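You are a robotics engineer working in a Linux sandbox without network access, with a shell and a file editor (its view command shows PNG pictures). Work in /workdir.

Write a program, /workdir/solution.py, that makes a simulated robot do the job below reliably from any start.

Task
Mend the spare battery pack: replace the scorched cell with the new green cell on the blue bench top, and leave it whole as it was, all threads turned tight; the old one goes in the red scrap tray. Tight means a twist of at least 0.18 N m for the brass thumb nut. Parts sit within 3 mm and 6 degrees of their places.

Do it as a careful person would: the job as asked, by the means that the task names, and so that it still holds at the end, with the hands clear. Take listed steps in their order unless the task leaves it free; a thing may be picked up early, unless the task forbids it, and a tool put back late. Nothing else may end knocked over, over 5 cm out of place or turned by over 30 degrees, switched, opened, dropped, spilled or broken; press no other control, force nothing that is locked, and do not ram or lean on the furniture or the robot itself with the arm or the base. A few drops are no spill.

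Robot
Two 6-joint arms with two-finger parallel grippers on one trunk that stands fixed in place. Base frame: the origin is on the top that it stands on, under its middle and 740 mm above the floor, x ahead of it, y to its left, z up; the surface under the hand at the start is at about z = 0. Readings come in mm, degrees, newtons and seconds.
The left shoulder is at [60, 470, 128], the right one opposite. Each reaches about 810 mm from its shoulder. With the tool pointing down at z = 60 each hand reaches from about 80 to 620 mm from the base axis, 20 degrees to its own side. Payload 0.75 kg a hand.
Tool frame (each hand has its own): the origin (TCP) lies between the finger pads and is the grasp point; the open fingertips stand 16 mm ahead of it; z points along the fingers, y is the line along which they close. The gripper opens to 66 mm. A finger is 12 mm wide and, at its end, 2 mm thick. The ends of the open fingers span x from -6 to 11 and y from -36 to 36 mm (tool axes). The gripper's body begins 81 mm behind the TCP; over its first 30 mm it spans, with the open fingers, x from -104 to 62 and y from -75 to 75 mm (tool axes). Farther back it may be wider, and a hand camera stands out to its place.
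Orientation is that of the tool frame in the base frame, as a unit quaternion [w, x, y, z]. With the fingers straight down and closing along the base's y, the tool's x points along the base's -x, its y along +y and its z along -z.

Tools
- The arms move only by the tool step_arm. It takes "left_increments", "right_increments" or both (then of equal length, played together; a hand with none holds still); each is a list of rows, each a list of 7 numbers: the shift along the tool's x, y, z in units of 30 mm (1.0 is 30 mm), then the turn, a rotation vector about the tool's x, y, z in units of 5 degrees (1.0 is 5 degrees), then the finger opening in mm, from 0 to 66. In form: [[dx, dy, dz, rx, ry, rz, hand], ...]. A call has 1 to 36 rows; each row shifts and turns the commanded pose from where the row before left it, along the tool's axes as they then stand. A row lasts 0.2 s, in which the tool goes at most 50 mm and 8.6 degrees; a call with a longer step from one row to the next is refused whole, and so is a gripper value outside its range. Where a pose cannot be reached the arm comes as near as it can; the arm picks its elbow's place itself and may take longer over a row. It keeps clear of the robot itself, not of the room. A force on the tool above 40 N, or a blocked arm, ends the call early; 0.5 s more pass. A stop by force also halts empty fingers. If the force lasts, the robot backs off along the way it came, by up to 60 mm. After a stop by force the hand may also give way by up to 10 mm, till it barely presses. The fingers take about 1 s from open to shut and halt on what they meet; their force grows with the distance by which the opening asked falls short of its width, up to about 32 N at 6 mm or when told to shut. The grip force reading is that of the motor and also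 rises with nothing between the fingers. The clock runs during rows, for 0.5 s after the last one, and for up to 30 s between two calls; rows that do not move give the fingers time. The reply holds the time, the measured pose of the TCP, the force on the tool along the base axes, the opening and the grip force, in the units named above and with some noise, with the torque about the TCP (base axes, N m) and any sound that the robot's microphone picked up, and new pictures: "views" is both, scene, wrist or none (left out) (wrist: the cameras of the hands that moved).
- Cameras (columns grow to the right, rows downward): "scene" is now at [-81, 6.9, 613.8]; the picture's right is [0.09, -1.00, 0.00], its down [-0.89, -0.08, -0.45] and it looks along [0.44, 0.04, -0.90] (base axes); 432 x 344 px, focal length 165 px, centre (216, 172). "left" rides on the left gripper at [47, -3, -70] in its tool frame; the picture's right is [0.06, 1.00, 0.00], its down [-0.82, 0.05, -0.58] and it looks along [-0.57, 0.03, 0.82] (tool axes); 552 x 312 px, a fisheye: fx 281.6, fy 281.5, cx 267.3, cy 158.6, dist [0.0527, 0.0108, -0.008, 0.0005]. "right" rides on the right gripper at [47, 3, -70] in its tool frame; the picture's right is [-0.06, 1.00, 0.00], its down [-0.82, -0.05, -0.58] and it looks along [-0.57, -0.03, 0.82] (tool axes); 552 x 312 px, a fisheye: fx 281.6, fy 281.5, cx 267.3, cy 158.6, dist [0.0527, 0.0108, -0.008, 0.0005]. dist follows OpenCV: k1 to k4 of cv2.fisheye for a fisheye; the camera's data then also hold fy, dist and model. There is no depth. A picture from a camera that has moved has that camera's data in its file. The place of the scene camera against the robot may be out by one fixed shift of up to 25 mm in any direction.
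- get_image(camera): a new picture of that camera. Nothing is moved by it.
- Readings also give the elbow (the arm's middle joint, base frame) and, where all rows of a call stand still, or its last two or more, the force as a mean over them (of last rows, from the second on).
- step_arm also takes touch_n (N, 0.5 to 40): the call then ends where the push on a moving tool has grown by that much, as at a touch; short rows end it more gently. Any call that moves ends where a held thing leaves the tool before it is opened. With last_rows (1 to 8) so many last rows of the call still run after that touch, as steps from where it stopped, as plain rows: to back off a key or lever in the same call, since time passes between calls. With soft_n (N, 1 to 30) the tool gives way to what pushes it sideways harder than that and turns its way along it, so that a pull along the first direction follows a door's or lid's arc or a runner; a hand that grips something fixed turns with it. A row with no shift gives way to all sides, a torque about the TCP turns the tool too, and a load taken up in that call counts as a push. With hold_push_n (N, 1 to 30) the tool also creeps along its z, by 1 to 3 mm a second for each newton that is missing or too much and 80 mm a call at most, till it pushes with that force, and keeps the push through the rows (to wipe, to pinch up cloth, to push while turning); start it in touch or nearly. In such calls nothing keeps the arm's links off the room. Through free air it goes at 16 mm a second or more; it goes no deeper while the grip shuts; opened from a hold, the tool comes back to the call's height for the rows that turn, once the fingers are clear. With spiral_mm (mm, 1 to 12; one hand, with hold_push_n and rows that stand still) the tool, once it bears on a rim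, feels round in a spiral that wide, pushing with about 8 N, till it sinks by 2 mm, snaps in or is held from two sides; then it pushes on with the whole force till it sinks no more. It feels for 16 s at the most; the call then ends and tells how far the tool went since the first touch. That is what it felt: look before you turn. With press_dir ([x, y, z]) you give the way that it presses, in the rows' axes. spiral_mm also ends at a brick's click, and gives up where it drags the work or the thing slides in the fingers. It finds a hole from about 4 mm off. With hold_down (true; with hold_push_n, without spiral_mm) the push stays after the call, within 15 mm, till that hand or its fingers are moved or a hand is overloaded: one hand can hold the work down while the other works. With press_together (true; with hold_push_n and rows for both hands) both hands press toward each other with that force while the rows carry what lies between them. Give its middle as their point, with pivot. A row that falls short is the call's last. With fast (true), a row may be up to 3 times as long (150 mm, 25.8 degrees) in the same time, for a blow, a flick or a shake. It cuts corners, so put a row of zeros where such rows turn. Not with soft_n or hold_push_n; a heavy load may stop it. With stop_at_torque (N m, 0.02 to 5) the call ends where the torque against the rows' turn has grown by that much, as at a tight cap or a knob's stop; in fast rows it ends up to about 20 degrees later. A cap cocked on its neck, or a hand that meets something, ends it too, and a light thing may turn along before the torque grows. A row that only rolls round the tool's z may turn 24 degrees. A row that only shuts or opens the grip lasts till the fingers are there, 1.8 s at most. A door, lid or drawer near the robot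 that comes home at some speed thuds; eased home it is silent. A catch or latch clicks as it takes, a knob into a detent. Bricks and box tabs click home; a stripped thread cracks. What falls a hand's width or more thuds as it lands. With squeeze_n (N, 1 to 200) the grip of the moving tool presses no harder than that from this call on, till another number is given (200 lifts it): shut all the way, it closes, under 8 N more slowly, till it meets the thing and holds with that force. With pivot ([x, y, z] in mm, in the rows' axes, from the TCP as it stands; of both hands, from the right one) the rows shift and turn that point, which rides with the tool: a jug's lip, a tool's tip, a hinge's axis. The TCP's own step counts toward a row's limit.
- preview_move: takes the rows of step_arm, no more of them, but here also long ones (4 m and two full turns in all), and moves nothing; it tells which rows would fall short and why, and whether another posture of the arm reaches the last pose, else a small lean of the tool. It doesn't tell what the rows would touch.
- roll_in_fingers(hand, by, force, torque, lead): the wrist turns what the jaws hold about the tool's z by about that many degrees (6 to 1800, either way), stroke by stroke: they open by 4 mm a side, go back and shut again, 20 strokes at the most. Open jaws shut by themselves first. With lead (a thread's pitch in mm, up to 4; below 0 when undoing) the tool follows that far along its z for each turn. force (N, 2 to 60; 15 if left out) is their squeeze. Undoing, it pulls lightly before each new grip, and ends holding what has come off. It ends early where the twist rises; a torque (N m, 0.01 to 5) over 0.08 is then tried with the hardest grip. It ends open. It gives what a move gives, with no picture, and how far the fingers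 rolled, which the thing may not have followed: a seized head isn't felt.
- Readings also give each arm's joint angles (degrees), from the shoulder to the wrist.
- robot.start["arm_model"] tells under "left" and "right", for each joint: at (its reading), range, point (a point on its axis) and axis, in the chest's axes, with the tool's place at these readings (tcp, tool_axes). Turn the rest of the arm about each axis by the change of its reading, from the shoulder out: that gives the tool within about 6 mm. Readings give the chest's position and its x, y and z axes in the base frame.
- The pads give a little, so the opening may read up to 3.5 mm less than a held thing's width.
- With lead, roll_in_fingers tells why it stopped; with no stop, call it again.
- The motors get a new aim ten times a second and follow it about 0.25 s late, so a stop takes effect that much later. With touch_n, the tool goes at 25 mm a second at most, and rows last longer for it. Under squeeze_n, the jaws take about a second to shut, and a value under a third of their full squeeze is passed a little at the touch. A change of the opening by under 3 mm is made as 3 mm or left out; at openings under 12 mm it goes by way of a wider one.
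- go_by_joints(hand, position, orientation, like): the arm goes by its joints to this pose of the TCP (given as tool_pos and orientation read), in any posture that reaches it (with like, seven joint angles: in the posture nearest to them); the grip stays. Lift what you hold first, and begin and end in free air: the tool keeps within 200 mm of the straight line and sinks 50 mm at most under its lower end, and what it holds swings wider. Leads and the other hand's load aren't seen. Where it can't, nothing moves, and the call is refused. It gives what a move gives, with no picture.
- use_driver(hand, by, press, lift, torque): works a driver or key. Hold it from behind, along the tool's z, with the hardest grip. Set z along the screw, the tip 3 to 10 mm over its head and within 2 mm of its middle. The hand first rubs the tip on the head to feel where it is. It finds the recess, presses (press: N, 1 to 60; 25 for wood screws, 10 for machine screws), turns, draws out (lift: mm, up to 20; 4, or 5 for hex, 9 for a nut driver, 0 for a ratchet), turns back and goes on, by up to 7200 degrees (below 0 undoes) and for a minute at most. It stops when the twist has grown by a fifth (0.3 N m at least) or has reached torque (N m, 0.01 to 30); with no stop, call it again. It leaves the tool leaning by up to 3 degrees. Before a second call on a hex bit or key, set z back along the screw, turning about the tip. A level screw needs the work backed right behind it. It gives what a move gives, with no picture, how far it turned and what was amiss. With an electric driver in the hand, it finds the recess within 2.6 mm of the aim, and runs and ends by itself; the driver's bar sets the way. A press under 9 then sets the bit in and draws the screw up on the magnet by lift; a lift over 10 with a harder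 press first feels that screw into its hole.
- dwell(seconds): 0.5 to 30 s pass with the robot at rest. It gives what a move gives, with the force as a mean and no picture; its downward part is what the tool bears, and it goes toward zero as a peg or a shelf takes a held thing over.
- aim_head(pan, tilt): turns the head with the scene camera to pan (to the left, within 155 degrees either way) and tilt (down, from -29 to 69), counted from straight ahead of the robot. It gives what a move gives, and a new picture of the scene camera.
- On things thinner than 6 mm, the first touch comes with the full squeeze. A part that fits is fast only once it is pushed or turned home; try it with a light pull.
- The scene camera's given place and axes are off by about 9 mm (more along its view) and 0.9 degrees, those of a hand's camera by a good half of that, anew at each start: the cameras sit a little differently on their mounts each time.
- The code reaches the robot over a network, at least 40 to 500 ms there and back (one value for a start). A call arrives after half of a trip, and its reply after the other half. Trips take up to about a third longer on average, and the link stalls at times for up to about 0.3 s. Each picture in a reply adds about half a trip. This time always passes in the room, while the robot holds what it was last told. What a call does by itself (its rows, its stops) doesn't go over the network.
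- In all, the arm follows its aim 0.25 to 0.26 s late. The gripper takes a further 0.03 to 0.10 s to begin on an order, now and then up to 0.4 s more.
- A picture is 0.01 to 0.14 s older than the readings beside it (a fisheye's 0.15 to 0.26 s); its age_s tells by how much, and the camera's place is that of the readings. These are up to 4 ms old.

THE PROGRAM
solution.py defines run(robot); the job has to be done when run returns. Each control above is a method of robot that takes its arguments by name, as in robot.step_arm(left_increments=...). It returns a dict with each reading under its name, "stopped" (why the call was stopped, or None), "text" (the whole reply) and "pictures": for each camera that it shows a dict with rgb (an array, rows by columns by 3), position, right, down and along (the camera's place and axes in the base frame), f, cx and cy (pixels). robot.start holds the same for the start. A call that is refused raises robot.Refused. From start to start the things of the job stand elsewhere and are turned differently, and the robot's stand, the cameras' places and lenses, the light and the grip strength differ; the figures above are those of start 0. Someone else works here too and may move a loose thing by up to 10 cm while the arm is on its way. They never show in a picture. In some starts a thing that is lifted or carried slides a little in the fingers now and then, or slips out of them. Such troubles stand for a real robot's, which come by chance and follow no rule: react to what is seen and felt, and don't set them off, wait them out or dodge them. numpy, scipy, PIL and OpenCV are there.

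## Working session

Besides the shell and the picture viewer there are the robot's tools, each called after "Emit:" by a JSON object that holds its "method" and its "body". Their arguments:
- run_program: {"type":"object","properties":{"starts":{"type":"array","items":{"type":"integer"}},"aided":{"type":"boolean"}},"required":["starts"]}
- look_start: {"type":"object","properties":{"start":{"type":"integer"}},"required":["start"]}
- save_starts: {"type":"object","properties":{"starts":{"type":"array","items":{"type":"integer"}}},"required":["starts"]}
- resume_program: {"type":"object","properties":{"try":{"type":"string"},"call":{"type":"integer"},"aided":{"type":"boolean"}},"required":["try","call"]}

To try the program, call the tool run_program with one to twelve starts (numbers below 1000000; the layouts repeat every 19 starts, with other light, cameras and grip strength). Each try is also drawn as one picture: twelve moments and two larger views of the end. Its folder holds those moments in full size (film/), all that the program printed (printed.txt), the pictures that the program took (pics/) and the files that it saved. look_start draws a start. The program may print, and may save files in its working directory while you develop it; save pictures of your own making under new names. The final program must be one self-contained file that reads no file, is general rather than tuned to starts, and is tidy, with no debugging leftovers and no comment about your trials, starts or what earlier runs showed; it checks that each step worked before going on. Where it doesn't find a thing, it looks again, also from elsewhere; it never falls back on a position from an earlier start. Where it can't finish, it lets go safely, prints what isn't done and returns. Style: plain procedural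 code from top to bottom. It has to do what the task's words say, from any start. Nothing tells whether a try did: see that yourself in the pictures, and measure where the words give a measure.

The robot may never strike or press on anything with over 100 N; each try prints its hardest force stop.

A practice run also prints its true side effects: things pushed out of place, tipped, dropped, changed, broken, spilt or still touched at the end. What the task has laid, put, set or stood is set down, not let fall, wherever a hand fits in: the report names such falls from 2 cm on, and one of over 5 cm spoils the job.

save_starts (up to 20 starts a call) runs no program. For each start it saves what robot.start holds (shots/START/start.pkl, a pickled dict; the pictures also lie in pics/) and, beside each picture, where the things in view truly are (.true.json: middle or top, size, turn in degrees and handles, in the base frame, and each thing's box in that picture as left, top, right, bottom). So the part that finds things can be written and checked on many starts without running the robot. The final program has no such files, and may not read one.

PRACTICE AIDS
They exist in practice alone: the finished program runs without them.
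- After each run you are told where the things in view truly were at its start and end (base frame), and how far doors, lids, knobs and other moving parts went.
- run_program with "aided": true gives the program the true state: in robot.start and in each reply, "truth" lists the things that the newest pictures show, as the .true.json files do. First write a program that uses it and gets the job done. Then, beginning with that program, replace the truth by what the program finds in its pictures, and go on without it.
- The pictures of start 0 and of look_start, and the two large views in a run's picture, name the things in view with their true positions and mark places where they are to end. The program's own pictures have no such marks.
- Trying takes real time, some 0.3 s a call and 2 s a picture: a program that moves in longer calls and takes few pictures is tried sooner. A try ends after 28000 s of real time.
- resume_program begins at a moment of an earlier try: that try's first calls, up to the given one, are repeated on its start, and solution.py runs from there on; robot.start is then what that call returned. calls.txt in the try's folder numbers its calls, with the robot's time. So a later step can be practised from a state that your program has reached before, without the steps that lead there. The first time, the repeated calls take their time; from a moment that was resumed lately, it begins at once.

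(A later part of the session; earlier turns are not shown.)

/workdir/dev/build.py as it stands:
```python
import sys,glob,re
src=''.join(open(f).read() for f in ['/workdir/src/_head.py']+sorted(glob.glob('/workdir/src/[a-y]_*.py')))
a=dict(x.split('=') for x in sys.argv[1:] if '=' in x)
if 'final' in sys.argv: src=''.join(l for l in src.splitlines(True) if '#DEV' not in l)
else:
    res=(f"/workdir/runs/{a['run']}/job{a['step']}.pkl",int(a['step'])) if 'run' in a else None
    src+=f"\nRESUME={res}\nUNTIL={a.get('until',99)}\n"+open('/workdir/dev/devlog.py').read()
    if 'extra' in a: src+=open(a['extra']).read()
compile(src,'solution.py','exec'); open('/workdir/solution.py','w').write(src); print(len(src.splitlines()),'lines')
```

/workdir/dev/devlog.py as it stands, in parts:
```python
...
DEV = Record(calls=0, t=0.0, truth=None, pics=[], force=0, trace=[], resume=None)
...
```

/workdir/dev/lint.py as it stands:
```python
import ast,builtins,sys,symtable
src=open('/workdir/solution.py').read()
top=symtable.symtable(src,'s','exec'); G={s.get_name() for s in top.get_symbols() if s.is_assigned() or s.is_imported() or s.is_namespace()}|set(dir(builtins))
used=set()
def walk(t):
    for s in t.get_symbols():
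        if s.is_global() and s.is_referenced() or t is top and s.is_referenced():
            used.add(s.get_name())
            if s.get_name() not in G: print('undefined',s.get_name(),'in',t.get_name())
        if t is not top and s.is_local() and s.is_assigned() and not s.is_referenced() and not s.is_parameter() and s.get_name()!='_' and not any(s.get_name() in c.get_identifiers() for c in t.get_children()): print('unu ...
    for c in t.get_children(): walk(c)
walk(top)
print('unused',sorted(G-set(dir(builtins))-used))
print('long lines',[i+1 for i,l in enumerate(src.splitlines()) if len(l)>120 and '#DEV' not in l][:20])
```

```bash
cd /workdir && python3 - <<'E'
s=open('dev/build.py').read()
s=s.replace("""if 'final' in sys.argv: src=''.join(l for l in src.splitlines(True) if '#DEV' not in l)""","""if 'final' in sys.argv: src=re.sub(r'\\n+(# -{20})',r'\\n\\n\\n\\1',''.join(l for l in src.splitlines(True) if '#DEV' not in l))""")
open('dev/build.py','w').write(s)
E
python3 dev/build.py final && python3 dev/lint.py; sed -n 1,330p solution.py
```

```text
1824 lines
unused local along in visible_edges
unused local brightness in calibrate_mount
unused local score in search
unused local loose in locate_load
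unused local plan in footprint
unused local vacant in dress_pack
unused ['run']
long lines []
"""Mend the spare battery pack: swap its scorched cell for the new one and put it together again.

The two thumb nuts, the hood, the board and the spacer come off and wait on the bench. The scorched cell goes
into the scrap tray and the new one into its slot, the right way up. Then all goes back and the nuts are turned tight.
Things are found by fitting their outlines to the hand cameras' pictures, which also calibrates the arms.
"""
from itertools import product
from types import SimpleNamespace as Record

import cv2
import numpy as np
from numpy.linalg import inv, norm
from scipy.linalg import block_diag
from scipy.spatial.transform import Rotation


# ------------------------------------------------------------------ geometry
# Poses are 4 x 4 matrices in millimetres; angles are in degrees.

def rotation(vector):
    return cv2.Rodrigues(np.radians(np.asarray(vector, float)))[0]


def rotation_vector(matrix):
    return Rotation.from_matrix(matrix[:3, :3]).as_rotvec(degrees=True)


def pose(position=(0, 0, 0), turn=(0, 0, 0)):
    """A pose from a position and a rotation (a vector or a matrix)."""
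    result = np.eye(4)
    result[:3, :3] = turn if np.ndim(turn) == 2 else rotation(turn)
    result[:3, 3] = position
    return result


def flat(x, y, z=0.0, yaw=0.0):
    return pose((x, y, z), (0, 0, yaw))


def nudged(base, step):
    """The pose after a shift and a turn (six numbers) along its own axes."""
    return base @ pose(step[:3], step[3:])


def difference(base, other):
    """The six numbers that nudge base onto other."""
    between = inv(base) @ other
    return np.r_[between[:3, 3], rotation_vector(between)]


def raised(base, height):
    return flat(0, 0, height) @ base


def placed(base, points):
    return np.asarray(points, float) @ base[:3, :3].T + base[:3, 3]


def heading(base):
    return np.degrees(np.arctan2(base[1, 0], base[0, 0]))


def wrapped(angle):
    return (angle + 180) % 360 - 180


def tool_pose(position, yaw, pitch=0.0):
    """Fingers down, the camera looking toward yaw; pitch swings the fingers that way."""
    return flat(*position, yaw) @ pose(turn=(0, 180 - pitch, 0))


def squared(matrix):
    left, _, right = np.linalg.svd(np.array(matrix, float))
    return left @ right


# ------------------------------------------------------------------ shapes and their edges
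# A shape is a list of upright blocks with rounded corners; one without height is a mark.
# A block's weight tells how much its edges count in a fit; loose blocks shift and turn together within their play.

NEAR_REACHES, WIDE_REACHES = (6, 4, 3, 2, 2), (11, 8, 5, 3.5, 2.5, 2, 2)
PLAY = np.array([0.7, 0.7, 0.4])


def block(half_x, half_y, corner, bottom, top, colour=None, x=0.0, weight=1.0):
    return Record(half=np.array([half_x, half_y], float), corner=corner, bottom=bottom, top=top,
                  colour=colour, middle=np.array([x, 0.0]), weight=weight, loose=False)


def disc(radius, bottom, top, colour=None, x=0.0, weight=1.0):
    return block(radius, radius, radius, bottom, top, colour, x, weight)


def lifted(shape, height, x=0.0, weight=1.0, loose=False):
    return [Record(**{**vars(b), "bottom": b.bottom + height, "top": b.top + height, "middle": b.middle + (x, 0),
                      "weight": b.weight * weight, "loose": loose}) for b in shape]


def outline(b, spacing):
    """Points round a block and their outward normals, in plan."""
    inner = b.half - b.corner
    count = max(3, int(np.pi / 2 * b.corner / spacing * 1.5))
    points, normals = [], []
    for quarter, signs in enumerate(((1, 1), (-1, 1), (-1, -1), (1, -1))):
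        angles = (quarter + (np.arange(count) + 0.5) / count) * np.pi / 2
        arc = np.c_[np.cos(angles), np.sin(angles)]
        side = np.array([-np.sin(quarter * np.pi / 2), np.cos(quarter * np.pi / 2)])
        length = 2 * inner[quarter % 2]
        steps = int(length / spacing)
        along = np.outer((np.arange(steps) + 0.5) * length / max(steps, 1), (-side[1], side[0]))
        points += [inner * signs + b.corner * arc, inner * signs + b.corner * side + along]
        normals += [arc, np.tile(side, (steps, 1))]
    return np.vstack(points) + b.middle, np.vstack(normals)


def hidden_by(b, points, eye):
    """Which points does the block hide from the eye?"""
    rays = eye - points
    rays[np.abs(rays) < 1e-9] = 1e-9
    low = (np.r_[b.middle - b.half, b.bottom] + 0.05 - points) / rays
    high = (np.r_[b.middle + b.half, b.top] - 0.05 - points) / rays
    enter, leave = np.minimum(low, high).max(1), np.maximum(low, high).min(1)
    if b.corner == b.half[0]:
        offset = points[:, :2] - b.middle
        square = (rays[:, :2] ** 2).sum(1)
        nearest = -(offset * rays[:, :2]).sum(1) / square
        depth = nearest ** 2 - ((offset ** 2).sum(1) - b.corner ** 2) / square
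        enter = np.maximum(enter, nearest - np.sqrt(np.maximum(depth, 0)))
        leave = np.minimum(leave, nearest + np.sqrt(np.maximum(depth, 0)))
    return (leave > np.maximum(enter, 0) + 1e-6) & (enter < 1)


def visible_edges(shape, eye, spacing=2.5):
    """Points on the outlines and marks that the eye sees, with their directions, weights and looseness."""
    found = []
    for b in shape:
        if not b.weight:
            continue
        plan, normals = outline(b, spacing)
        facing = ((eye[:2] - plan) * normals).sum(1) > 0
        along = np.c_[-normals[:, 1], normals[:, 0], np.zeros(len(plan))]
        rims = [(b.top, facing != (eye[2] > b.top)), (b.bottom, facing != (eye[2] < b.bottom))]
        if b.top == b.bottom:
            rims = [(b.top, np.ones(len(plan), bool))]
        points = [np.c_[plan, np.full(len(plan), z)][shown] for z, shown in rims]
        directions = [along[shown] for _, shown in rims]
        heights = np.arange(b.bottom + spacing / 2, b.top, spacing)
        for k in np.flatnonzero(facing != np.roll(facing, 1)):
            centre = plan[k] - b.corner * normals[k]
            to_eye = eye[:2] - centre
            angle = np.arctan2(to_eye[1], to_eye[0]) + (-1 if facing[k] else 1) * np.arccos(
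                min(1.0, b.corner / norm(to_eye)))
            rim = centre + b.corner * np.array([np.cos(angle), np.sin(angle)])
            points.append(np.c_[np.tile(rim, (len(heights), 1)), heights])
            directions.append(np.tile((0.0, 0.0, 1.0), (len(heights), 1)))
        points, directions = np.vstack(points), np.vstack(directions)
        shown = np.ones(len(points), bool)
        for other in shape:
            if other is not b and other.top > other.bottom:
                shown &= ~hidden_by(other, points, eye)
        found.append((points[shown], directions[shown], np.full(shown.sum(), b.weight),
                      np.full(shown.sum(), bool(b.loose))))
    return [np.concatenate(part) for part in zip(*found)]


def project(picture, points):
    """Pixels of points given in the camera's axes."""
    lens = picture.lens
    radius = np.hypot(points[..., 0], points[..., 1]) + 1e-9
    if lens.get("model") == "fisheye":
        angle = np.arctan2(radius, points[..., 2])
        spread = angle * np.polyval([*lens["dist"][::-1], 1], np.minimum(angle, 1.4) ** 2)
    else:
        spread = radius / np.maximum(points[..., 2], 1e-3)
    focal = (lens["f"], lens.get("fy", lens["f"]))
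    return points[..., :2] * (spread / radius)[..., None] * focal + (lens["cx"], lens["cy"])


def sample(image, pixels):
    grid = np.clip(pixels, -1e4, 1e4).astype(np.float32)
    return cv2.remap(image, grid if grid.ndim == 3 else grid[:, None], None, cv2.INTER_LINEAR)


def nearest_edges(picture, pixels, normals, reach):
    """How far along each normal the likeliest edge lies, how strong it is and whether it can be seen."""
    steps = np.arange(-reach - 1, reach + 1.01, 0.5)
    lines = pixels[:, None] + steps[:, None] * normals[:, None]
    across = (normals[:, ::-1] * (1.2, -1.2))[:, None]
    profile = sum(sample(picture.rgb, lines + side * across) for side in (-1, 0, 1)) / 3
    slope = norm(profile[:, 2:] - profile[:, :-2], axis=2)
    steps, clear = steps[1:-1], sample(picture.clear, lines)[:, 1:-1] > 0.99
    peak = np.zeros_like(clear)
    peak[:, 1:-1] = (slope[:, 1:-1] >= slope[:, :-2]) & (slope[:, 1:-1] > slope[:, 2:])
    merit = (peak & clear) * np.sqrt(slope) * np.exp(-(steps / reach) ** 2)
    rows, best = np.arange(len(pixels)), np.clip(merit.argmax(1), 1, len(steps) - 2)
    before, top, after = (slope[rows, best + k] for k in (-1, 0, 1))
    offset = steps[best] + np.clip((before - after) / np.minimum(before - 2 * top + after, -1e-6), -2, 2) / 4
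    return offset, top * (merit[rows, best] > 0), clear[:, len(steps) // 2]


def edge_pixels(picture, relative, points, directions):
    """Where edge points fall in the picture, and the directions across them there."""
    pixels = project(picture, placed(relative, points))
    tangents = project(picture, placed(relative, points + 0.1 * directions)) - pixels
    return pixels, tangents[:, ::-1] * (1, -1) / (norm(tangents, axis=1, keepdims=True) + 1e-12)


def slide_to_edges(picture, shape, relative):
    """The shift along a long shape's x that best brings its crosswise edges onto the picture's."""
    points, directions, *_ = visible_edges(shape, inv(relative)[:3, 3])
    crosswise = abs(directions[:, 0]) < 0.7
    shifts, scores = np.arange(-60, 60.1, 1.0), []
    for shift in shifts:
        pixels, normals = edge_pixels(picture, relative, points[crosswise] + (shift, 0, 0), directions[crosswise])
        step = norm(sample(picture.rgb, pixels + 1.5 * normals) - sample(picture.rgb, pixels - 1.5 * normals), axis=2)
        scores.append(((np.minimum(step / 25, 1) - 0.5) * sample(picture.clear, pixels)).sum())
    return shifts[np.argmax(scores)]


def fit_edges(picture, edges_for, seen_from, prior, covariance, start=None, reaches=NEAR_REACHES):
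    """Adjust a state so that a shape's edges lie on the picture's.

    seen_from(state) is the shape's pose in the camera's axes, edges_for(eye) its edges.
    """
    stiffness = block_diag(inv(covariance), np.diag(PLAY ** -2))
    state, play = np.array(prior if start is None else start, float), np.zeros(3)
    result = Record(state=state, covariance=covariance, support=0.0, share=0.0)
    for reach in reaches:
        relative = seen_from(state)
        points, directions, worth, loose = edges_for(inv(relative)[:3, 3])
        if len(points) < 8:
            return result
        points = np.where(loose[:, None], placed(flat(*play[:2], 0, play[2]), points), points)
        pixels, normals = edge_pixels(picture, relative, points, directions)
        offsets, strength, clear = nearest_edges(picture, pixels, normals, reach)
        used = clear & (strength > 2.5)
        if used.sum() < 8:
            return result
        by_pose = np.stack([((project(picture, placed(nudged(relative, step), points)) - pixels)
                             * normals).sum(1) for step in np.eye(6) * 0.01], 1) / 0.01
        by_state = np.stack([difference(relative, seen_from(state + step))
                             for step in np.eye(len(state)) * 0.01], 1) / 0.01
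        slopes = np.c_[by_pose @ by_state, by_pose[:, [0, 1, 5]] * loose[:, None]]
        width, change = max(0.6, 0.3 * reach), np.zeros(len(stiffness))
        trust = used * worth * np.minimum(strength / 12, 1) / width ** 2 / max(2, worth[used].sum() / 60)
        for _ in range(5):
            weights = trust / (1 + ((offsets - slopes @ change) / width) ** 2) ** 2
            normal = slopes.T @ (slopes * weights[:, None]) + stiffness
            change = np.linalg.solve(normal, slopes.T @ (weights * offsets) - stiffness @ np.r_[state - prior, play])
        state, play = state + change[:-3], play + change[-3:]
    slack = np.hypot(1.2, 0.35 * picture.lens["f"] / norm(placed(relative, points), axis=1))
    agree = used * np.exp(-((offsets - slopes @ change) / slack) ** 2) * np.minimum(strength / 6, 1)
    crosswise = clear & (abs(directions[:, 0]) < 0.7)
    share = min(agree.sum() / clear.sum(), (agree[crosswise].sum() + 2) / (crosswise.sum() + 2))
    strain = np.r_[state - prior, play] @ stiffness @ np.r_[state - prior, play]
    return Record(state=state, covariance=inv(normal)[:-3, :-3], share=share, support=share * agree.sum() - strain)


# ------------------------------------------------------------------ the things of the job
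# Each shape has its origin under its middle and its x along its length.

STUD_X, STUD_TOP, CUP_TOP = (-92.0, 92.0), 126.0, 28.0
SLOT_X = (-60.0, -20.0, 20.0, 60.0)
SEAT = {"cell": 14.0, "spacer": 76.0, "board": 84.7, "hood": 14.0, "nut": 116.0}
CELL_LENGTH, CRADLE_HEIGHT, TRAY_FLOOR = 70.0, 22.0, 4.0
NUT_REST = 122.0
LYING = pose(turn=(0, 90, 0)) @ flat(0, 0, -CELL_LENGTH / 2)

NUT = [disc(13, 5, 15.35), disc(12.5, 15.5, 15.5, "yellow", weight=0), disc(3.15, 16, 16, weight=2)]
HOOD = [block(110.6, 27.5, 4.4, 0.4, 102, "grey"), *(disc(3.7, 102, 102, x=x) for x in STUD_X)]
BOARD = [block(102.8, 18.9, 3.4, 5.3, 6.4, "green"), block(15.5, 12, 0.5, 6.4, 22.5, weight=0.4),
         *(disc(3.6, 6.4, 6.4, x=x) for x in STUD_X)]
SPACER = [block(105, 22, 4.6, 0.2, 13.4, "yellow"), *(disc(9.3, 13.4, 13.4, x=x) for x in SLOT_X),
          *(disc(3.5, 13.4, 13.4, x=x) for x in STUD_X), *(disc(16.6, 0.2, 0.2, x=x) for x in SLOT_X)]
NEW_CELL = [disc(16, 0.6, 55, "green"), disc(16, 55, 69.4, "red"), disc(13, 0, 0.6), disc(7, 69.4, 70.2)]
OLD_CELL = [disc(16, 0.6, 69.4, "brown")]
TRAY = [block(65, 55, 10, 1, 32, "red")]
BASE = [block(119.9, 45.8, 3.6, 3.3, 12, "dark"), *(disc(2.65, 14, STUD_TOP, x=x) for x in STUD_X),
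        *(disc(18.7, 14, CUP_TOP, x=x, weight=0) for x in SLOT_X)]

# The gripper's body as a rectangle, and the trunk, thinned by as much as that rectangle is too wide.
GRIPPER_BODY = np.mgrid[-104:63:20.75, -75:76:18.75, -81:-80].reshape(3, -1).T
TRUNK = [disc(60, 0, 110), disc(16, 110, 600)]

# How each is held from above: the tool's height over its foot, the widths by which it can be taken,
# the opening that frees it, and how high over its seat it first meets the studs or the cup's rim.
GRIPS = {"nut": Record(height=20, widths=(26,), opening=42, entry=4),
         "hood": Record(height=95, widths=(55,), opening=66, entry=13),
         "board": Record(height=26.5, widths=(24, 38, 17), opening=54, entry=36.5),
         "spacer": Record(height=18.5, widths=(44,), opening=60, entry=42),
         "old cell": Record(height=65, widths=(32,), opening=46, entry=14),
         "new cell": Record(height=65, widths=(32,), opening=46, entry=14)}

# The turns about its length at which a part that has tumbled stays lying.
TUMBLES = {"board": (180, 114, -114), "spacer": (180,)}


# ------------------------------------------------------------------ the arms
# An arm's errors are twelve numbers: six for the joints' readings and six for the camera's mount.

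JOINTS = [0, 1, 3, 4, 5, 6]
JOINT_DOUBT = (1.0, 0.8, 0.8, 2.5, 2.5, 4.0)
MOUNT_DOUBT = (4.0, 4.0, 6.0, 0.35, 0.35, 0.35)


def new_arm(robot, name):
    start = robot.start
    model, lens = start["arm_model"][name], start["pictures"][name]
    chest = np.array(start["chest position"])
    axes = np.array(model["axis"])[JOINTS]
    arm = Record(robot=robot, name=name, axes=axes / norm(axes, axis=1, keepdims=True),
                 points=np.array(model["point"])[JOINTS] + chest,
                 home=np.array(model["at"])[JOINTS], limits=np.array(model["range"])[JOINTS],
                 home_tool=pose(model["tcp"] + chest, squared(model["tool_axes"]).T),
                 errors=np.zeros(12), doubt=np.diag(np.r_[JOINT_DOUBT, MOUNT_DOUBT, np.ones(6)] ** 2),
                 balance=first_balance(lens["rgb"]), sightings=0, trim=np.zeros(6), opening=66.0,
                 load=None, hold=None, lost=None)
    arm.shoulder, arm.spin = arm.points[1], np.sign(arm.axes[5] @ arm.home_tool[:3, 2])
    take_readings(arm, start)
    arm.aim, arm.last_view = arm.joints, arm.joints
    camera = pose(lens["position"], squared([lens["right"], lens["down"], lens["along"]]).T)
    arm.mount = inv(forward(arm, arm.joints)) @ camera
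    return arm


def chain(arm, joints):
    """The tool's pose, and how it shifts and turns for a degree of each joint."""
    moved, axes, points = np.eye(4), [], []
    for axis, point, angle in zip(arm.axes, arm.points, joints - arm.home):
        axes.append(moved[:3, :3] @ axis)
```

```bash
cd /workdir && sed -n 330,720p solution.py
```

```text
        axes.append(moved[:3, :3] @ axis)
        points.append(placed(moved, point))
        turn = rotation(axis * angle)
        moved = moved @ pose(point - turn @ point, turn)
    tool = moved @ arm.home_tool
    return tool, np.c_[np.radians(np.cross(axes, tool[:3, 3] - points)), axes].T


def forward(arm, joints):
    return chain(arm, joints)[0]


def gap(base, other):
    """The shift and turn from one pose to another, along the base frame's axes."""
    return np.r_[other[:3, 3] - base[:3, 3], rotation_vector(other[:3, :3] @ base[:3, :3].T)]


def take_readings(arm, reply):
    """Blend the rounded joint angles with the tool's pose into finer angles."""
    w, x, y, z = reply[arm.name + "_orientation"]
    read = pose(reply[arm.name + "_tool_pos"], Rotation.from_quat([x, y, z, w]).as_matrix())
    joints = np.array(reply[arm.name + "_joint angles"])[JOINTS]
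    tool, slopes = chain(arm, joints)
    weights = 1 / np.repeat([0.08, 0.05, 0.035], [3, 3, 6])
    arm.joints = joints + np.linalg.lstsq(np.vstack([slopes, np.eye(6)]) * weights[:, None],
                                          np.r_[gap(tool, read), np.zeros(6)] * weights, rcond=None)[0]
    arm.width = reply[arm.name + "_gripper_width"]
    arm.twist = np.dot(reply[arm.name + "_torque"], tool[:3, 2])
    arm.stopped = reply.get("stopped")


def tool_now(arm):
    return forward(arm, arm.joints + arm.errors[:6])


def mount_of(arm, errors=None):
    return nudged(arm.mount, (arm.errors if errors is None else errors)[6:12])


def camera_of(arm, picture, errors=None):
    errors = arm.errors if errors is None else errors
    return forward(arm, picture.joints + errors[:6]) @ mount_of(arm, errors)


def joints_for(arm, goal):
    """The joint readings at which the tool truly has this pose, with the elbow up; None out of reach."""
    joints = np.array([bearing(arm, goal[:3, 3]) * arm.axes[0, 2], 0, 80, 0, 95, 0.0])
    turn = forward(arm, joints)[:3, :3].T @ goal[:3, :3]
    joints[5] = arm.spin * np.degrees(np.arctan2(turn[1, 0] - turn[0, 1], turn[0, 0] + turn[1, 1]))
    weights = np.repeat([1.0, 3.0], 3)
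    for _ in range(40):
        tool, slopes = chain(arm, joints)
        miss, slopes = gap(tool, goal) * weights, slopes * weights[:, None]
        if norm(miss) < 0.01:
            return wrapped(joints - arm.errors[:6])
        step = np.linalg.solve(slopes.T @ slopes + 0.003 * np.eye(6), slopes.T @ miss)
        joints = joints + step * min(1, 20 / abs(step).max())
    return None


def bearing(arm, point):
    return np.degrees(np.arctan2(point[1] - arm.shoulder[1], point[0] - arm.shoulder[0]))


def radius_of(arm, point):
    return norm(np.asarray(point)[..., :2] - arm.shoulder[:2], axis=-1)


def strain_of(arm, goal):
    """0 for a comfortable pose, more for one near full stretch or a joint's end."""
    joints = joints_for(arm, goal)
    if joints is None:
        return 1000.0
    stretch = norm(placed(goal, (0, 0, -200)) - arm.shoulder)
    beyond = np.maximum(arm.limits[:, 0] + 8 - joints, joints - arm.limits[:, 1] + 8)
    return max(stretch - 565, 0) + 10 * np.maximum(beyond, 0).sum()


# ------------------------------------------------------------------ pictures

BENCH_TINT = np.log(125) + np.array([-0.22, 0, 0.13])


def first_balance(rgb):
    """What makes up for a dark camera, as an addend to the logarithms of red, green and blue."""
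    return np.full(3, max(0.0, np.log(160 / (np.percentile(rgb[..., 1], 90) + 6))))


def tints(logs):
    """How much redder and bluer than green each pixel is, and how much lighter than the bench top."""
    red, green, blue = logs.transpose(2, 0, 1)
    return red - green, blue - green, green - BENCH_TINT[1]


def balanced(arm, rgb):
    """The picture's logarithm, with exposure and colour cast judged from the blue bench top."""
    rgb = cv2.GaussianBlur(np.asarray(rgb, np.float32), (0, 0), max(0.7, 0.7 * float(arm.balance[1])))
    logs = np.log((rgb + 3) * np.exp(arm.balance) + 3)
    warm, cool, light = tints(logs)
    bench = (cool - warm > 0.2) & (abs(warm + 0.22) < 0.22) & (cool < 0.4) & (light > -0.7)
    if bench.mean() > 0.04:
        correction = BENCH_TINT - np.median(logs[bench], 0)
        logs, arm.balance = logs + correction, arm.balance + correction * bench.mean()
    return logs.astype(np.float32)


def colour_maps(logs):
    """For each colour a map that is 1 where the picture has it."""
    warm, cool, light = tints(logs)
    plain = (abs(warm) < 0.2) & (abs(cool) < 0.22) & (cool - warm < 0.23)
    red = (warm > 0.45) & (cool > -0.1 - 0.35 * warm)
    return {"blue": (cool - warm > 0.23) & (cool > 0.02) & (warm > -0.5) & (light > -0.9),
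            "yellow": (cool < np.where(light > 0.35, -0.25, -0.68)) & (warm > -0.15) & (warm < 0.6),
            "green": (warm < -0.25) & (cool < -0.12),
            "red": red,
            "brown": (warm > -0.08) & (light < -0.4) & ~red,
            "grey": plain & (light > -1.1) & (light < 0.25),
            "dark": (abs(warm) < 0.3) & (abs(cool) < 0.3) & (light < -0.55)}


def finger_lines(width, side):
    """A finger's outline as its camera sees it: root, two corners of the tip, knuckle, housing."""
    corners = np.array([(-40.0, 2.0, -108.0), (-0.3, 0.0, 15.3), (8.7, 0.0, 16.0), (22.0, 17.7, -38.9),
                        (22.0, 150.0, -38.9)])
    return (corners + (0, width / 2, 0)) * (1, side, 1)


def finger_edges(width):
    points, directions = [], []
    for side in (-1, 1):
        root, far, near, knuckle, _ = finger_lines(width, side)
        for start, end, length in ((far, root, 35), (far, near, 8), (near, knuckle, 45)):
            direction = (end - start) / norm(end - start)
            steps = np.arange(1.0, length, length / 14)
            points.append(start + steps[:, None] * direction)
            directions.append(np.tile(direction, (len(steps), 1)))
    points = np.vstack(points)
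    return points, np.vstack(directions), np.ones(len(points)), np.zeros(len(points), bool)


def mask_fingers(arm, picture):
    """Mark the part of the picture that the fingers leave clear."""
    covered = np.zeros(picture.rgb.shape[:2], np.uint8)
    for side in (-1, 1):
        corners = finger_lines(picture.width, side)
        line = np.vstack([np.linspace(a, b, 20) for a, b in zip(corners, corners[1:])])
        pixels = project(picture, placed(inv(mount_of(arm)), line))
        beyond = [(side * 2000, pixels[-1, 1]), (side * 2000, 2000), (pixels[0, 0], 2000)]
        cv2.fillPoly(covered, [np.vstack([pixels, beyond]).astype(np.int32)], 1)
    picture.clear = 1 - cv2.dilate(covered, np.ones((7, 7), np.uint8)).astype(np.float32)
    picture.clear[[0, 1, -2, -1]] = picture.clear[:, [0, 1, -2, -1]] = 0


def new_picture(arm, lens):
    logs = balanced(arm, lens["rgb"])
    picture = Record(lens=lens, rgb=np.exp(logs) - 6, colours=colour_maps(logs), joints=arm.joints, width=arm.width)
    mask_fingers(arm, picture)
    return picture


def calibrate_mount(arm, pictures):
    """Find the camera's place on the hand from the dark fingers, which stand alike in all pictures."""
    blend = Record(lens=pictures[0].lens, rgb=np.max([p.rgb for p in pictures], 0),
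                   clear=np.ones_like(pictures[0].clear))
    edges = points, directions, *_ = finger_edges(pictures[0].width)
    brightness = cv2.GaussianBlur(np.minimum(blend.rgb[..., 2], 110), (0, 0), 2)
    inside = placed(inv(arm.mount), points)
    inward = np.cross(inside, directions @ arm.mount[:3, :3])
    inward *= (np.sign((inward @ arm.mount[:3, :3].T)[:, 1] * points[:, 1]) / norm(inward, axis=1))[:, None]
    shifts = np.mgrid[-15:15.1:1.5, -15:15.1:1.5, -21:21.1:3].reshape(3, -1).T
    sides = [sample(brightness, project(blend, inside + step * inward - shifts[:, None])) for step in (-1, 1)]
    start = np.r_[shifts[abs(sides[0] - sides[1]).sum(1).argmax()], 0, 0, 0]
    fit = fit_edges(blend, lambda eye: edges, lambda state: inv(nudged(arm.mount, state)),
                    np.zeros(6), np.diag(MOUNT_DOUBT) ** 2, start)
    if fit.share > 0.5:
        arm.errors[6:], arm.doubt[6:12, 6:12] = fit.state, fit.covariance + np.diag([0.09] * 3 + [0] * 3)
        for picture in pictures:
            mask_fingers(arm, picture)
    return fit.share > 0.5


# ------------------------------------------------------------------ finding things

def new_thing(name, shape, turns, seat=None, level=None):
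    """turns: through how many degrees about the upright the thing has to be sought.

    seat is its pose in the pack when it is put on; spot is its pose there now, or None while it is off.
    level is the height at which it rests flat, if that is known; watcher is the arm that saw it last;
    tried lists the tool's poses in which it has been reached for in vain.
    """
    return Record(name=name, shape=shape, turns=turns, pose=None, seat=seat, spot=seat, level=level, watcher=None,
                  doubt=np.array([8, 8, 1.5, 0.6, 0.6, 4]), tried=[])


def corners_of(shape, place):
    return np.vstack([placed(place, np.c_[plan, np.full(len(plan), z)])
                      for b in shape for plan in [outline(b, 8)[0]] for z in (b.bottom, b.top)])


def rests_of(thing):
    """The poses in which a thing comes to rest on a level surface."""
    if "cell" in thing.name:
        return [raised(LYING, 16), np.eye(4)]
    tumbled = [pose(turn=(angle, 0, 0)) for angle in TUMBLES.get(thing.name, ())]
    return [np.eye(4)] + [raised(turn, -corners_of(thing.shape, turn)[:, 2].min()) for turn in tumbled]


def levelled(place, level):
    """The nearest pose at a height that stands upright or lies flat, unless it clearly leans."""
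    axis, steep = place[:3, 2], abs(place[2, 2])
    wanted = axis * (steep < 0.7, steep < 0.7, steep > 0.3)
    return pose((*place[:2, 3], level), rotation(np.degrees(np.cross(axis, wanted / norm(wanted)))) @ place[:3, :3])


def colour_probes(shape):
    """Points that should and should not show a colour: (colour, points, weight) for each group."""
    groups = []
    for b in shape:
        if b.colour is None:
            continue
        plan, normals = outline(b, b.half.sum() / 7)
        inside = np.vstack([plan - 3 * normals, (plan[::2] - b.middle) * (0.8, 0.4) + b.middle])
        inset = min(3, (b.top - b.bottom) / 4)
        for z in (b.bottom + inset, b.top - inset):
            for ring, weight in ((inside, 1.0), (plan + 5 * normals, -0.5)):
                groups.append((b.colour, np.c_[ring, np.full(len(ring), z)], weight / len(ring)))
    return groups


def telling(shape, colour, points, weight, eye):
    """Which probes tell something from this eye: inner ones not hidden, outer ones off the outline."""
    shown = np.ones(len(points), bool)
    for b in shape:
        if b.top > b.bottom and (b.colour == colour) == (weight < 0):
            shown &= ~hidden_by(b, points if weight > 0 else 3 * points - 2 * eye, eye)
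    return points[shown]


def colour_votes(picture, colour, pixels):
    """1 where the colour shows, -1 where it does not and 0 where nothing can be seen."""
    return sample((2 * picture.colours[colour].astype(np.float32) - 1) * picture.clear, pixels)


def colour_match(picture, shape, relative):
    """How well the colours agree with a shape at a pose in the camera's axes, from -1 to 1."""
    agreed, seen = 0.0, 1e-6
    for colour, points, weight in colour_probes(shape):
        points = telling(shape, colour, points, weight, inv(relative)[:3, 3])
        if len(points):
            pixels = project(picture, placed(relative, points))
            agreed += weight * colour_votes(picture, colour, pixels).sum()
            seen += abs(weight) * sample(picture.clear, pixels).sum()
    return agreed / seen


def search(picture, camera, thing, around, span, count=3):
    """The likeliest poses of a thing by its colours, shifted by up to span and turned from a pose."""
    cell = 2.0 if span < 130 else 4.0
    reach, size = int(140 / cell), 2 * int(span / cell) + 1
    steps = (np.arange(size + 2 * reach) - reach - size // 2) * cell
    yaws = np.arange(0, max(thing.turns, 1), 4.0) - thing.turns // 8 * 4
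    scores, total, layers = np.zeros((len(yaws), size, size), np.float32), 1e-6, {}
    origin, attitude = flat(*around[:3, 3]), pose(turn=around[:3, :3])
    for colour, points, weight in colour_probes(thing.shape):
        if weight > 0:
            points = telling(thing.shape, colour, points, weight, 1e5 * around[2, :3])
        points = placed(attitude, points)
        total += abs(weight) * len(points)
        turned = np.rint([placed(flat(0, 0, 0, yaw), points)[:, :2] / cell for yaw in yaws]).astype(int) + reach
        for k, height in enumerate(np.rint(points[:, 2] / 3) * 3):
            if (colour, height) not in layers:
                plane = np.stack(np.broadcast_arrays(steps[:, None], steps, height), -1)
                layers[colour, height] = colour_votes(
                    picture, colour, project(picture, placed(inv(camera) @ origin, plane)))
            layer = layers[colour, height] * np.float32(weight)
            for score, (i, j) in zip(scores, turned[:, k]):
                score += layer[i:i + size, j:j + size]
    steps = steps[reach:reach + size]
    best = scores.max(0) / total - 0.1 * np.hypot(steps[:, None], steps) / span
    poses = []
    while len(poses) < count and best.max() > 0.05:
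        i, j = np.unravel_index(best.argmax(), best.shape)
        poses.append(origin @ flat(steps[i], steps[j], 0, yaws[scores[:, i, j].argmax()]) @ attitude)
        best[np.hypot(steps[:, None] - steps[i], steps - steps[j]) < 14] = -1
    return poses


def rated(picture, shape, fit, relative):
    fit.relative, fit.colour = relative, colour_match(picture, shape, relative)
    enough = fit.support > np.clip(shape[0].half[0], 18, 30)
    fit.good = enough and fit.share > 0.5 and fit.colour > 0.4 or fit.share > 0.66 and fit.support > 40
    fit.merit = fit.support * (0.7 + max(fit.colour, 0))
    return fit


def fit_thing(arm, picture, thing, place, tracked=False, wrist=(0, 0)):
    """Fit a thing's pose, and with it the arm's errors, to a picture."""
    doubt = arm.doubt.copy()
    if not tracked:
        place = place if thing.level is None else levelled(place, thing.level)
        upright = np.kron(np.eye(2), place[:3, :3])
        doubt[12:], doubt[:, 12:] = 0, 0
        doubt[12:, 12:] = upright.T @ np.diag(thing.doubt ** 2) @ upright
    moved = norm((picture.joints - arm.last_view)[:5])
    doubt += np.diag(np.r_[np.full(6, 0.0004 + 0.00001 * moved ** 2), np.zeros(6), 0.04, 0.04, 0, 0, 0, 0.01])

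    def seen_from(state):
        return inv(camera_of(arm, picture, state)) @ nudged(place, state[12:])

    prior = np.r_[arm.errors, np.zeros(6)]
    start = prior + np.r_[0, 0, 0, wrist, np.zeros(13)]
    fit = fit_edges(picture, lambda eye: visible_edges(thing.shape, eye), seen_from, prior, doubt, start,
                    NEAR_REACHES if tracked else WIDE_REACHES)
    fit.pose, fit.tracked = nudged(place, fit.state[12:]), tracked
    return rated(picture, thing.shape, fit, seen_from(fit.state))


def locate(arm, picture, thing, span=110, around=None):
    """Update a thing's pose from a picture, if it shows there. Views of the pack also calibrate the arm."""
    is_pack, around = thing.name == "pack", thing.pose if around is None else around
    starts = search(picture, camera_of(arm, picture), thing, around, span) if span else []
    fits = [fit_thing(arm, picture, thing, place) for place in starts]
    if fits and thing.turns == 180:
        first = max(fits, key=lambda f: f.merit)
        long = thing.shape[0].half[0] > 80
        variant = flat(slide_to_edges(picture, thing.shape, first.relative), 0) if long else flat(0, 0, 0, 90)
        fits.append(fit_thing(arm, picture, thing, first.pose @ variant))
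    if thing.pose is not None:
        fits.append(fit_thing(arm, picture, thing, thing.pose, is_pack and thing.watcher is arm))
        fits[-1].merit *= 1.4 if fits[-1].tracked else 1.15
    if is_pack and thing.pose is not None and arm.sightings < 3 and all(f.share < 0.75 for f in fits):
        fits += [fit_thing(arm, picture, thing, thing.pose, wrist=wrist)
                 for wrist in np.mgrid[-7.5:7.6:1.5, -7.5:7.6:1.5].reshape(2, -1).T]
    fit = max((f for f in fits if f.good), key=lambda f: f.merit, default=None)
    if fit and is_pack:
        arm.errors, arm.doubt, arm.last_view = fit.state[:12], fit.covariance, picture.joints
        arm.sightings += 1
    if fit:
        thing.pose, thing.watcher = camera_of(arm, picture) @ fit.relative, arm
    return fit


def locate_load(arm, picture):
    """Update how the held thing sits in the fingers: as before, slid down, or swung between the pads."""
    shape, camera = arm.load.shape, inv(mount_of(arm))
    down = np.r_[-tool_now(arm)[2, :3] * (1, 0, 1), 0, 0, 0]

    def seen_from(state):
        return camera @ pose(state[:3], state[3:]) @ arm.hold

    def attempt(doubt, start=None):
        fit = fit_edges(picture, lambda eye: visible_edges(shape, eye, 1.5), seen_from, np.zeros(6), doubt, start)
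        return rated(picture, shape, fit, seen_from(fit.state))

    fits = [attempt(0.7 ** 2 * np.eye(6))]
    fits[0].merit *= 1.15
    if fits[0].share < 0.75 or norm(fits[0].state) > 1.2:
        swing = 4.0 if arm.load.turns == 180 else 1.2
        loose = np.diag([1.2, 0.7, 1.2, 0.7, swing, 0.7]) ** 2 + 5 ** 2 * np.outer(down, down)
        fits += [attempt(loose, slide * down + (0, 0, 0, 0, pitch, 0))
                 for slide in (0, -4, 4, 8) for pitch in (0, -1.5 * swing, 1.5 * swing)]
    fit = max((f for f in fits if f.good), key=lambda f: f.merit, default=None)
    if fit:
        arm.hold = inv(camera) @ fit.relative
    return fit is not None


def mask_load(arm, picture):
    covered = np.zeros(picture.clear.shape, np.uint8)
    relative = inv(mount_of(arm)) @ arm.hold
    for b in arm.load.shape:
        plan, _ = outline(b, 8)
        for z in np.linspace(b.bottom, b.top, int((b.top - b.bottom) / 6) + 2):
            pixels = project(picture, placed(relative, np.c_[plan, np.full(len(plan), z)]))
            cv2.fillPoly(covered, [np.clip(pixels, -3000, 3000).astype(np.int32)], 1)
    picture.clear = picture.clear * (1 - cv2.dilate(covered, np.ones((9, 9), np.uint8)))


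# ------------------------------------------------------------------ moving

# How far each joint stays behind its aim, in degrees: by its friction, and for each 100 mm of the hand's lever.
FRICTION = np.array([0.11, 0.089, 0.203, 0.12, 0.26, 0.06])
LEVER_FRICTION = np.array([0, 0.146, 0.096, 0, 0, 0])
LEVER_SAG = np.array([0, 0.221, 0.157, 1.94, 0.535, 0])


class Trouble(Exception):
    """A step could not be done."""


def holds(arm, name):
```

```bash
cd /workdir && sed -n 720,1060p solution.py
```

```text
def holds(arm, name):
    return any(-4.5 < arm.width - width < 2.0 for width in GRIPS[name].widths)


def heed(arm, reply):
    """Take in a reply, and notice a stop or a lost load."""
    take_readings(arm, reply)
    if arm.stopped:
        arm.aim = arm.joints
    if arm.load is not None and not holds(arm, arm.load.name):
        arm.lost, arm.load = arm.load, None
        arm.lost.pose = tool_now(arm) @ arm.hold
        raise Trouble(f"the {arm.lost.name} slipped out of the {arm.name} hand")
    return reply


def play(arm, rows, **options):
    rows = [[float(value) for value in row] for row in rows]
    return heed(arm, arm.robot.step_arm(**{arm.name + "_increments": rows}, **options))


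def still(arm, count=1):
    return [[0, 0, 0, 0, 0, 0, arm.opening]] * count


def roll_rows(arm, angle):
    count = int(abs(angle) / 23.5) + 1
    return [[0, 0, 0, 0, 0, angle / count / 5, arm.opening]] * count


def set_opening(arm, opening, **options):
    if opening != arm.opening or options:
        arm.opening = opening
        play(arm, still(arm), **options)


def look(arm):
    return new_picture(arm, play(arm, still(arm), views="wrist")["pictures"][arm.name])


def reach_for(arm, goal):
    joints = joints_for(arm, goal)
    if joints is None:
        raise Trouble(f"the {arm.name} arm cannot reach {np.round(goal[:3, 3])}")
    return joints


def lead_for(arm, wanted):
    """How far beyond some joint angles to aim so that the joints come to rest on them."""
    tool, slopes = chain(arm, wanted)
    lever = (np.degrees(slopes[:3].T) + np.cross(slopes[3:].T, -160 * tool[:3, 2]))[:, 2] / 100
    sense = np.clip((wanted - arm.joints) / 0.1, -1, 1)
    return LEVER_SAG * lever + (FRICTION + LEVER_FRICTION * abs(lever)) * sense + arm.trim


def hop(arm, wanted):
    """A short move by the joints, which repeats more exactly than rows do."""
    aim = wanted + lead_for(arm, wanted)
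    goal = forward(arm, aim)
    x, y, z, w = Rotation.from_matrix(goal[:3, :3]).as_quat().tolist()
    try:
        reply = arm.robot.go_by_joints(hand=arm.name, position=goal[:3, 3].tolist(), orientation=[w, x, y, z],
                                       like=np.insert(aim, 2, 0).tolist())
    except arm.robot.Refused:
        follow(arm, arm.aim, aim, 8.0)
    else:
        arm.aim = aim
        heed(arm, reply)


def path_poses(arm, start, end, count):
    """Poses on a line between two postures, bent round the trunk and the shoulder, rolling evenly."""
    first, last = forward(arm, start)[:3, 3], forward(arm, end)[:3, 3]
    poses = []
    for part in np.linspace(0, 1, count + 1):
        point = first + part * (last - first)
        for centre, room in ((np.zeros(2), 165), (arm.shoulder[:2], 240)):
            room = min(room, norm(first[:2] - centre), norm(last[:2] - centre))
            point[:2] = centre + (point[:2] - centre) * max(1, room / norm(point[:2] - centre))
        between = forward(arm, start + part * (end - start))
        swing = rotation((0, 0, bearing(arm, point) - bearing(arm, between[:3, 3])))
        poses.append(pose(point, swing @ between[:3, :3]))
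    return poses


def follow(arm, start, end, pace):
    """Lead the aim to one posture and on to another, by pace mm a row at most."""
    count, steps = 1, None
    while steps is None or norm(steps[1:, :3], axis=1).max() > pace or norm(steps[1:, 3:], axis=1).max() > 8:
        poses = [forward(arm, arm.aim), *path_poses(arm, start, end, count)]
        steps = np.array([difference(a, b) for a, b in zip(poses, poses[1:])])
        count += 1 + count // 8
    rows = [[*step[:3] / 30, *step[3:] / 5, arm.opening] for step in steps]
    arm.aim = end
    for first in range(0, len(rows), 36):
        play(arm, rows[first:first + 36])
        if arm.stopped:
            break


def travel(arm, goal, pace=30.0):
    """Go straight to a pose, and gently with a load."""
    wanted, arm.trim = reach_for(arm, goal), np.zeros(6)
    for _ in range(2):
        lead = lead_for(arm, wanted)
        follow(arm, arm.joints + lead, wanted + lead, pace if arm.load is None else min(pace, 12.0))
        if abs(wanted - arm.joints).max() < 3:
            return
        arm.aim = arm.joints
        if "force" in (arm.stopped or ""):
            break
    raise Trouble(f"the {arm.name} arm is held up on its way")


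def shift(arm, offset, pace=15.0):
    travel(arm, flat(*offset) @ tool_now(arm), pace)


def miss_of(arm, goal, points):
    """How far the farthest of some points that ride with the tool is from its place, across the upright."""
    offsets = placed(tool_now(arm), points) - placed(goal, points)
    return max(norm(offsets[:, :2], axis=1).max(), abs(offsets[:, 2]).max() / 2)


def settle(arm, goal, tolerance, points=((0, 0, 0),)):
    """Bring the tool exactly onto a pose in free air."""
    wanted = reach_for(arm, goal)
    if abs(wanted - arm.joints).max() > 8:
        travel(arm, goal, 10.0)
    for attempt in range(8):
        if miss_of(arm, goal, points) < tolerance * (1 + 0.1 * attempt):
            break
        hop(arm, wanted)
        arm.trim = np.clip(arm.trim + 0.3 * np.clip(wanted - arm.joints, -0.5, 0.5), -0.4, 0.4)


def glide(arm, goal, step=18.0):
    """Go to a pose in short hops till something is in the way; returns how far the tool stays short."""
    way = goal[:3, 3] - tool_now(arm)[:3, 3]
    direction, count = way / (norm(way) + 1e-9), int(norm(way) / step) + 1
    for left in np.linspace(1, 0, count + 1)[1:]:
        waypoint = flat(*(-left * way)) @ goal
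        hop(arm, reach_for(arm, waypoint))
        if gap(tool_now(arm), waypoint)[:3] @ direction > 3.0 or arm.stopped:
            break
    return gap(tool_now(arm), goal)[:3] @ direction


# ------------------------------------------------------------------ getting to know the bench

SAFE_HEIGHT = 155.0
GRID_STEP = 5.0
GRID = np.mgrid[-350:650:GRID_STEP, -1000:1000:GRID_STEP].transpose(1, 2, 0)
LOOKOUTS = ((285, 350, 0), (250, 250, -95), (210, 290, 180))
MORE_LOOKOUTS = ((230, 120, -90), (280, 420, 70), (150, 220, -150), (300, 200, -30))


def lookout(arm, x, y, yaw):
    side = np.sign(arm.shoulder[1])
    return tool_pose((x, side * y, 305), side * yaw)


def go_home(arm):
    move_over(arm, lookout(arm, 290, 440, 0))


def move_over(arm, goal):
    """Go to a pose; for more than a short way, pass over everything that stands on the bench."""
    here = tool_now(arm)
    height = SAFE_HEIGHT + max(0 if arm.load is None else here[2, 3] - (here @ arm.hold)[2, 3], 16)
    if norm(gap(here, goal)[:2]) > 25 or norm(gap(here, goal)[3:]) > 20:
        if here[2, 3] < height - 3:
            shift(arm, (0, 0, height - here[2, 3]), 20.0)
        if goal[2, 3] < height - 3:
            travel(arm, raised(goal, height - goal[2, 3]))
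    travel(arm, goal, 15.0 if goal[2, 3] < height else 30.0)


def use(job, arm):
    """Get the other arm out of the way."""
    other = job.right if arm is job.left else job.left
    if radius_of(other, tool_now(other)[:3, 3]) > 260 or tool_now(other)[2, 3] < 280:
        go_home(other)
    return arm


def viewpoint(arm, target, roll, offset, height):
    """A pose near a point from which the camera sees it just ahead of the fingertips."""
    swing = bearing(arm, target)
    spot = placed(flat(*target[:2], 0, swing), (*offset, 0))[:2] - arm.shoulder[:2]
    spot = arm.shoulder[:2] + spot * np.clip(norm(spot), 260, 440) / norm(spot)
    tool = tool_pose((*spot * max(1, 170 / norm(spot)), height), swing + roll)
    sight = tool[:3, :3] @ rotation((0, -24, 0))[:, 2]
    toward = target - placed(tool, arm.mount[:3, 3])
    axis = np.cross(sight, toward / norm(toward))
    return pose(tool[:3, 3], rotation(np.degrees(axis)) @ tool[:3, :3])


def seek(arm, thing, around=None):
    """Look for a thing from above its last place, then all over the arm's side; a second view must agree."""
    around = thing.pose if around is None else around
    views = [viewpoint(arm, around[:3, 3], roll, (-30, 0), 270) for roll in (0, 70)]
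    for view in views + [lookout(arm, *spot) for spot in LOOKOUTS + MORE_LOOKOUTS]:
        if strain_of(arm, view) > 15:
            continue
        move_over(arm, view)
        picture = look_past_load(arm)
        if locate(arm, picture, thing, 120, around) or locate(arm, picture, thing, 420, around):
            move_over(arm, viewpoint(arm, thing.pose[:3, 3], -30, (-30, 20), 240))
            if locate(arm, look_past_load(arm), thing, 40):
                return
    raise Trouble(f"the {thing.name} cannot be found")


def survey(job, arm):
    """Calibrate the arm on its own fingers and on the pack, and map the bench.

    job.free is where its top shows; job.leeway is how far it is to its edge or to something bulky.
    """
    set_opening(arm, 66.0)
    pictures, pack = [], job.pack
    for number, spot in enumerate(LOOKOUTS + MORE_LOOKOUTS, 1):
        travel(arm, lookout(arm, *spot), 45.0)
        pictures.append(look(arm))
        if number >= len(LOOKOUTS) and calibrate_mount(arm, pictures):
            break
    else:
        raise Trouble(f"the {arm.name} camera does not show its fingers")
    middle = flat(190, 130)
    if pack.pose is None and not any(locate(arm, picture, pack, 320, middle) for picture in pictures):
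        seek(arm, pack, middle)
    for roll, offset, height in ((-20, (-70, 0), 285), (-100, (-10, -70), 250), (-35, (-120, -90), 230),
                                 (35, (-120, 90), 275), (100, (0, 60), 245), (40, (-20, 0), 220)):
        view = viewpoint(arm, placed(pack.pose, (0, 0, 90)), roll, offset, height)
        if strain_of(arm, view) < 15:
            travel(arm, view, 45.0)
            pictures.append(look(arm))
            locate(arm, pictures[-1], pack)
    while arm.sightings < 4:
        seek(arm, pack)
    for picture in pictures:
        points = placed(inv(camera_of(arm, picture)), np.dstack([GRID, np.zeros(GRID.shape[:2])]))
        job.free |= (colour_votes(picture, "blue", project(picture, points)) > 0.9) & (norm(points, axis=2) < 700)
    open_air = cv2.morphologyEx(job.free.astype(np.uint8), cv2.MORPH_CLOSE, np.ones((35, 35)), borderValue=0)
    job.leeway = cv2.distanceTransform(open_air, cv2.DIST_L2, 5) * GRID_STEP


def grid_cells(points):
    cells = np.rint((points[..., :2] - GRID[0, 0]) / GRID_STEP).astype(int)
    return np.clip(cells, 0, np.array(GRID.shape[:2]) - 1)


def map_values(area, points):
    return area[tuple(grid_cells(points).T)]


def footprint(shape, place):
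    plan, _ = outline(shape[0], 28)
    corners = np.vstack([np.c_[plan, np.full(len(plan), z)] for z in (shape[0].bottom, shape[0].top)])
    return np.unique(placed(place, corners)[:, :2].round(), axis=0)


def room_map(job, standing):
    """For each cell of the bench map, the distance to its edge or to one of these (thing, pose) pairs."""
    free = np.pad(job.free[1:-1, 1:-1], 1).astype(np.uint8)
    for thing, place in standing:
        corners = grid_cells(footprint(thing.shape, place))
        cv2.fillConvexPoly(free, cv2.convexHull(corners[:, ::-1].astype(np.int32)), 0)
    return cv2.distanceTransform(free, cv2.DIST_L2, 5) * GRID_STEP


def best_spot(job, arm, thing, standing, pull):
    """A score and the best pose on the bench for a thing and the gripper over it, drawn a little one way."""
    hold = arm.hold if thing is arm.load else inv(top_grip(thing.name, 0, 10))
    rest = min(rests_of(thing), key=lambda rest: (rest @ inv(hold))[2, 2])
    grip, foot = rest @ inv(hold), footprint(thing.shape, rest)
    body = placed(grip, GRIPPER_BODY[::2])[:, :2]
    body *= 0.6 if thing.name == "hood" else 0.9
    tall = [(other, place) for other, place in standing
            if max(b.top for b in other.shape) > grip[2, 3] + 50 and (thing.name, other.name) != ("nut", "hood")]
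    room, headroom = room_map(job, standing), room_map(job, tall)
    spots = GRID[::2, ::2][room[::2, ::2] > 35]
    from_trunk = norm(spots - np.clip(spots, (-200, 0), (0, 0)), axis=1)
    spots = spots[(abs(radius_of(arm, spots) - 330) < 125) & (from_trunk > 195)
                  & (spots[:, 1] * np.sign(arm.shoulder[1]) > 90)]
    bearings, awkward = bearing(arm, spots.T), 0.04 * abs(radius_of(arm, spots) - 320)
    best = (-np.inf, -np.inf, None)
    for yaw in range(0, 360, 15) if len(spots) and grip[2, 2] < -0.6 else ():
        turned = flat(0, 0, 0, yaw)
        clear, above, from_edge = (map_values(area, spots[:, None] + points @ turned[:2, :2].T).min(0)
                                   for area, points in ((room, foot), (headroom, body), (job.leeway, foot)))
        roll = abs(wrapped(heading(turned @ grip) + 180 - bearings))
        score = (np.minimum(clear, 45) + np.minimum(above, 25) - 0.2 * np.maximum(100 - from_edge, 0)
                 - awkward - 0.04 * roll)
        score[(clear < 24) | (above < 8) | (roll > 150)] = -np.inf
        k = (score + spots @ pull).argmax()
        if score[k] + spots[k] @ pull > best[0]:
            best = (score[k] + spots[k] @ pull, score[k], flat(*spots[k], 0, yaw) @ rest)
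    return best[1:]


def free_spot(job, arm):
    """A pose on the bench for the held thing that leaves room for the parts still to come off."""
    things = [thing for thing in [*job.parts.values(), *job.nuts] if thing is not arm.load]
    waiting = [part for part in job.parts.values() if part.spot is not None and arm is job.left]
    queue = sorted([arm.load, *waiting], key=lambda thing: -thing.shape[0].half.prod())
    best, best_score, chance = None, -np.inf, np.random.default_rng(0)
    for attempt in range(40):
        standing = [(thing, thing.pose) for thing in [job.pack, *things] if thing.spot is None]
        worst = np.inf
        for thing in queue:
            score, place = best_spot(job, arm, thing, standing, chance.normal(0, 0.1, 2) * (attempt > 0))
            worst = min(worst, score)
            if worst <= best_score:
                break
            standing.append((thing, place))
        else:
            best, best_score = next(place for thing, place in standing if thing is arm.load), worst
        if best_score > 58:
            break
    if best is None:
        raise Trouble(f"the bench has no room for the {arm.load.name}")
    return best


# ------------------------------------------------------------------ handling parts

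SIDE_GRIP = tool_pose((-4, 0, 19), 0, 90)

# Shifts (along, across) and turns with which a part that does not go in is tried again.
FEELS = ((0, 0, 0), (0, 0, 0), (1.3, 0, 0), (-1.3, 0, 0), (0, 1.3, 0), (0, -1.3, 0), (0, 0, 0.7), (0, 0, -0.7),
         (1.8, 1.8, 0), (-1.8, -1.8, 0), (1.8, -1.8, 0), (-1.8, 1.8, 0))


def jostled(job):
    """Allow for the pack having been pushed a little."""
    for arm in (job.left, job.right):
        arm.doubt[12:, 12:] += np.diag([1.5, 1.5, 0, 0, 0, 0.7]) ** 2


def dress_pack(job):
```

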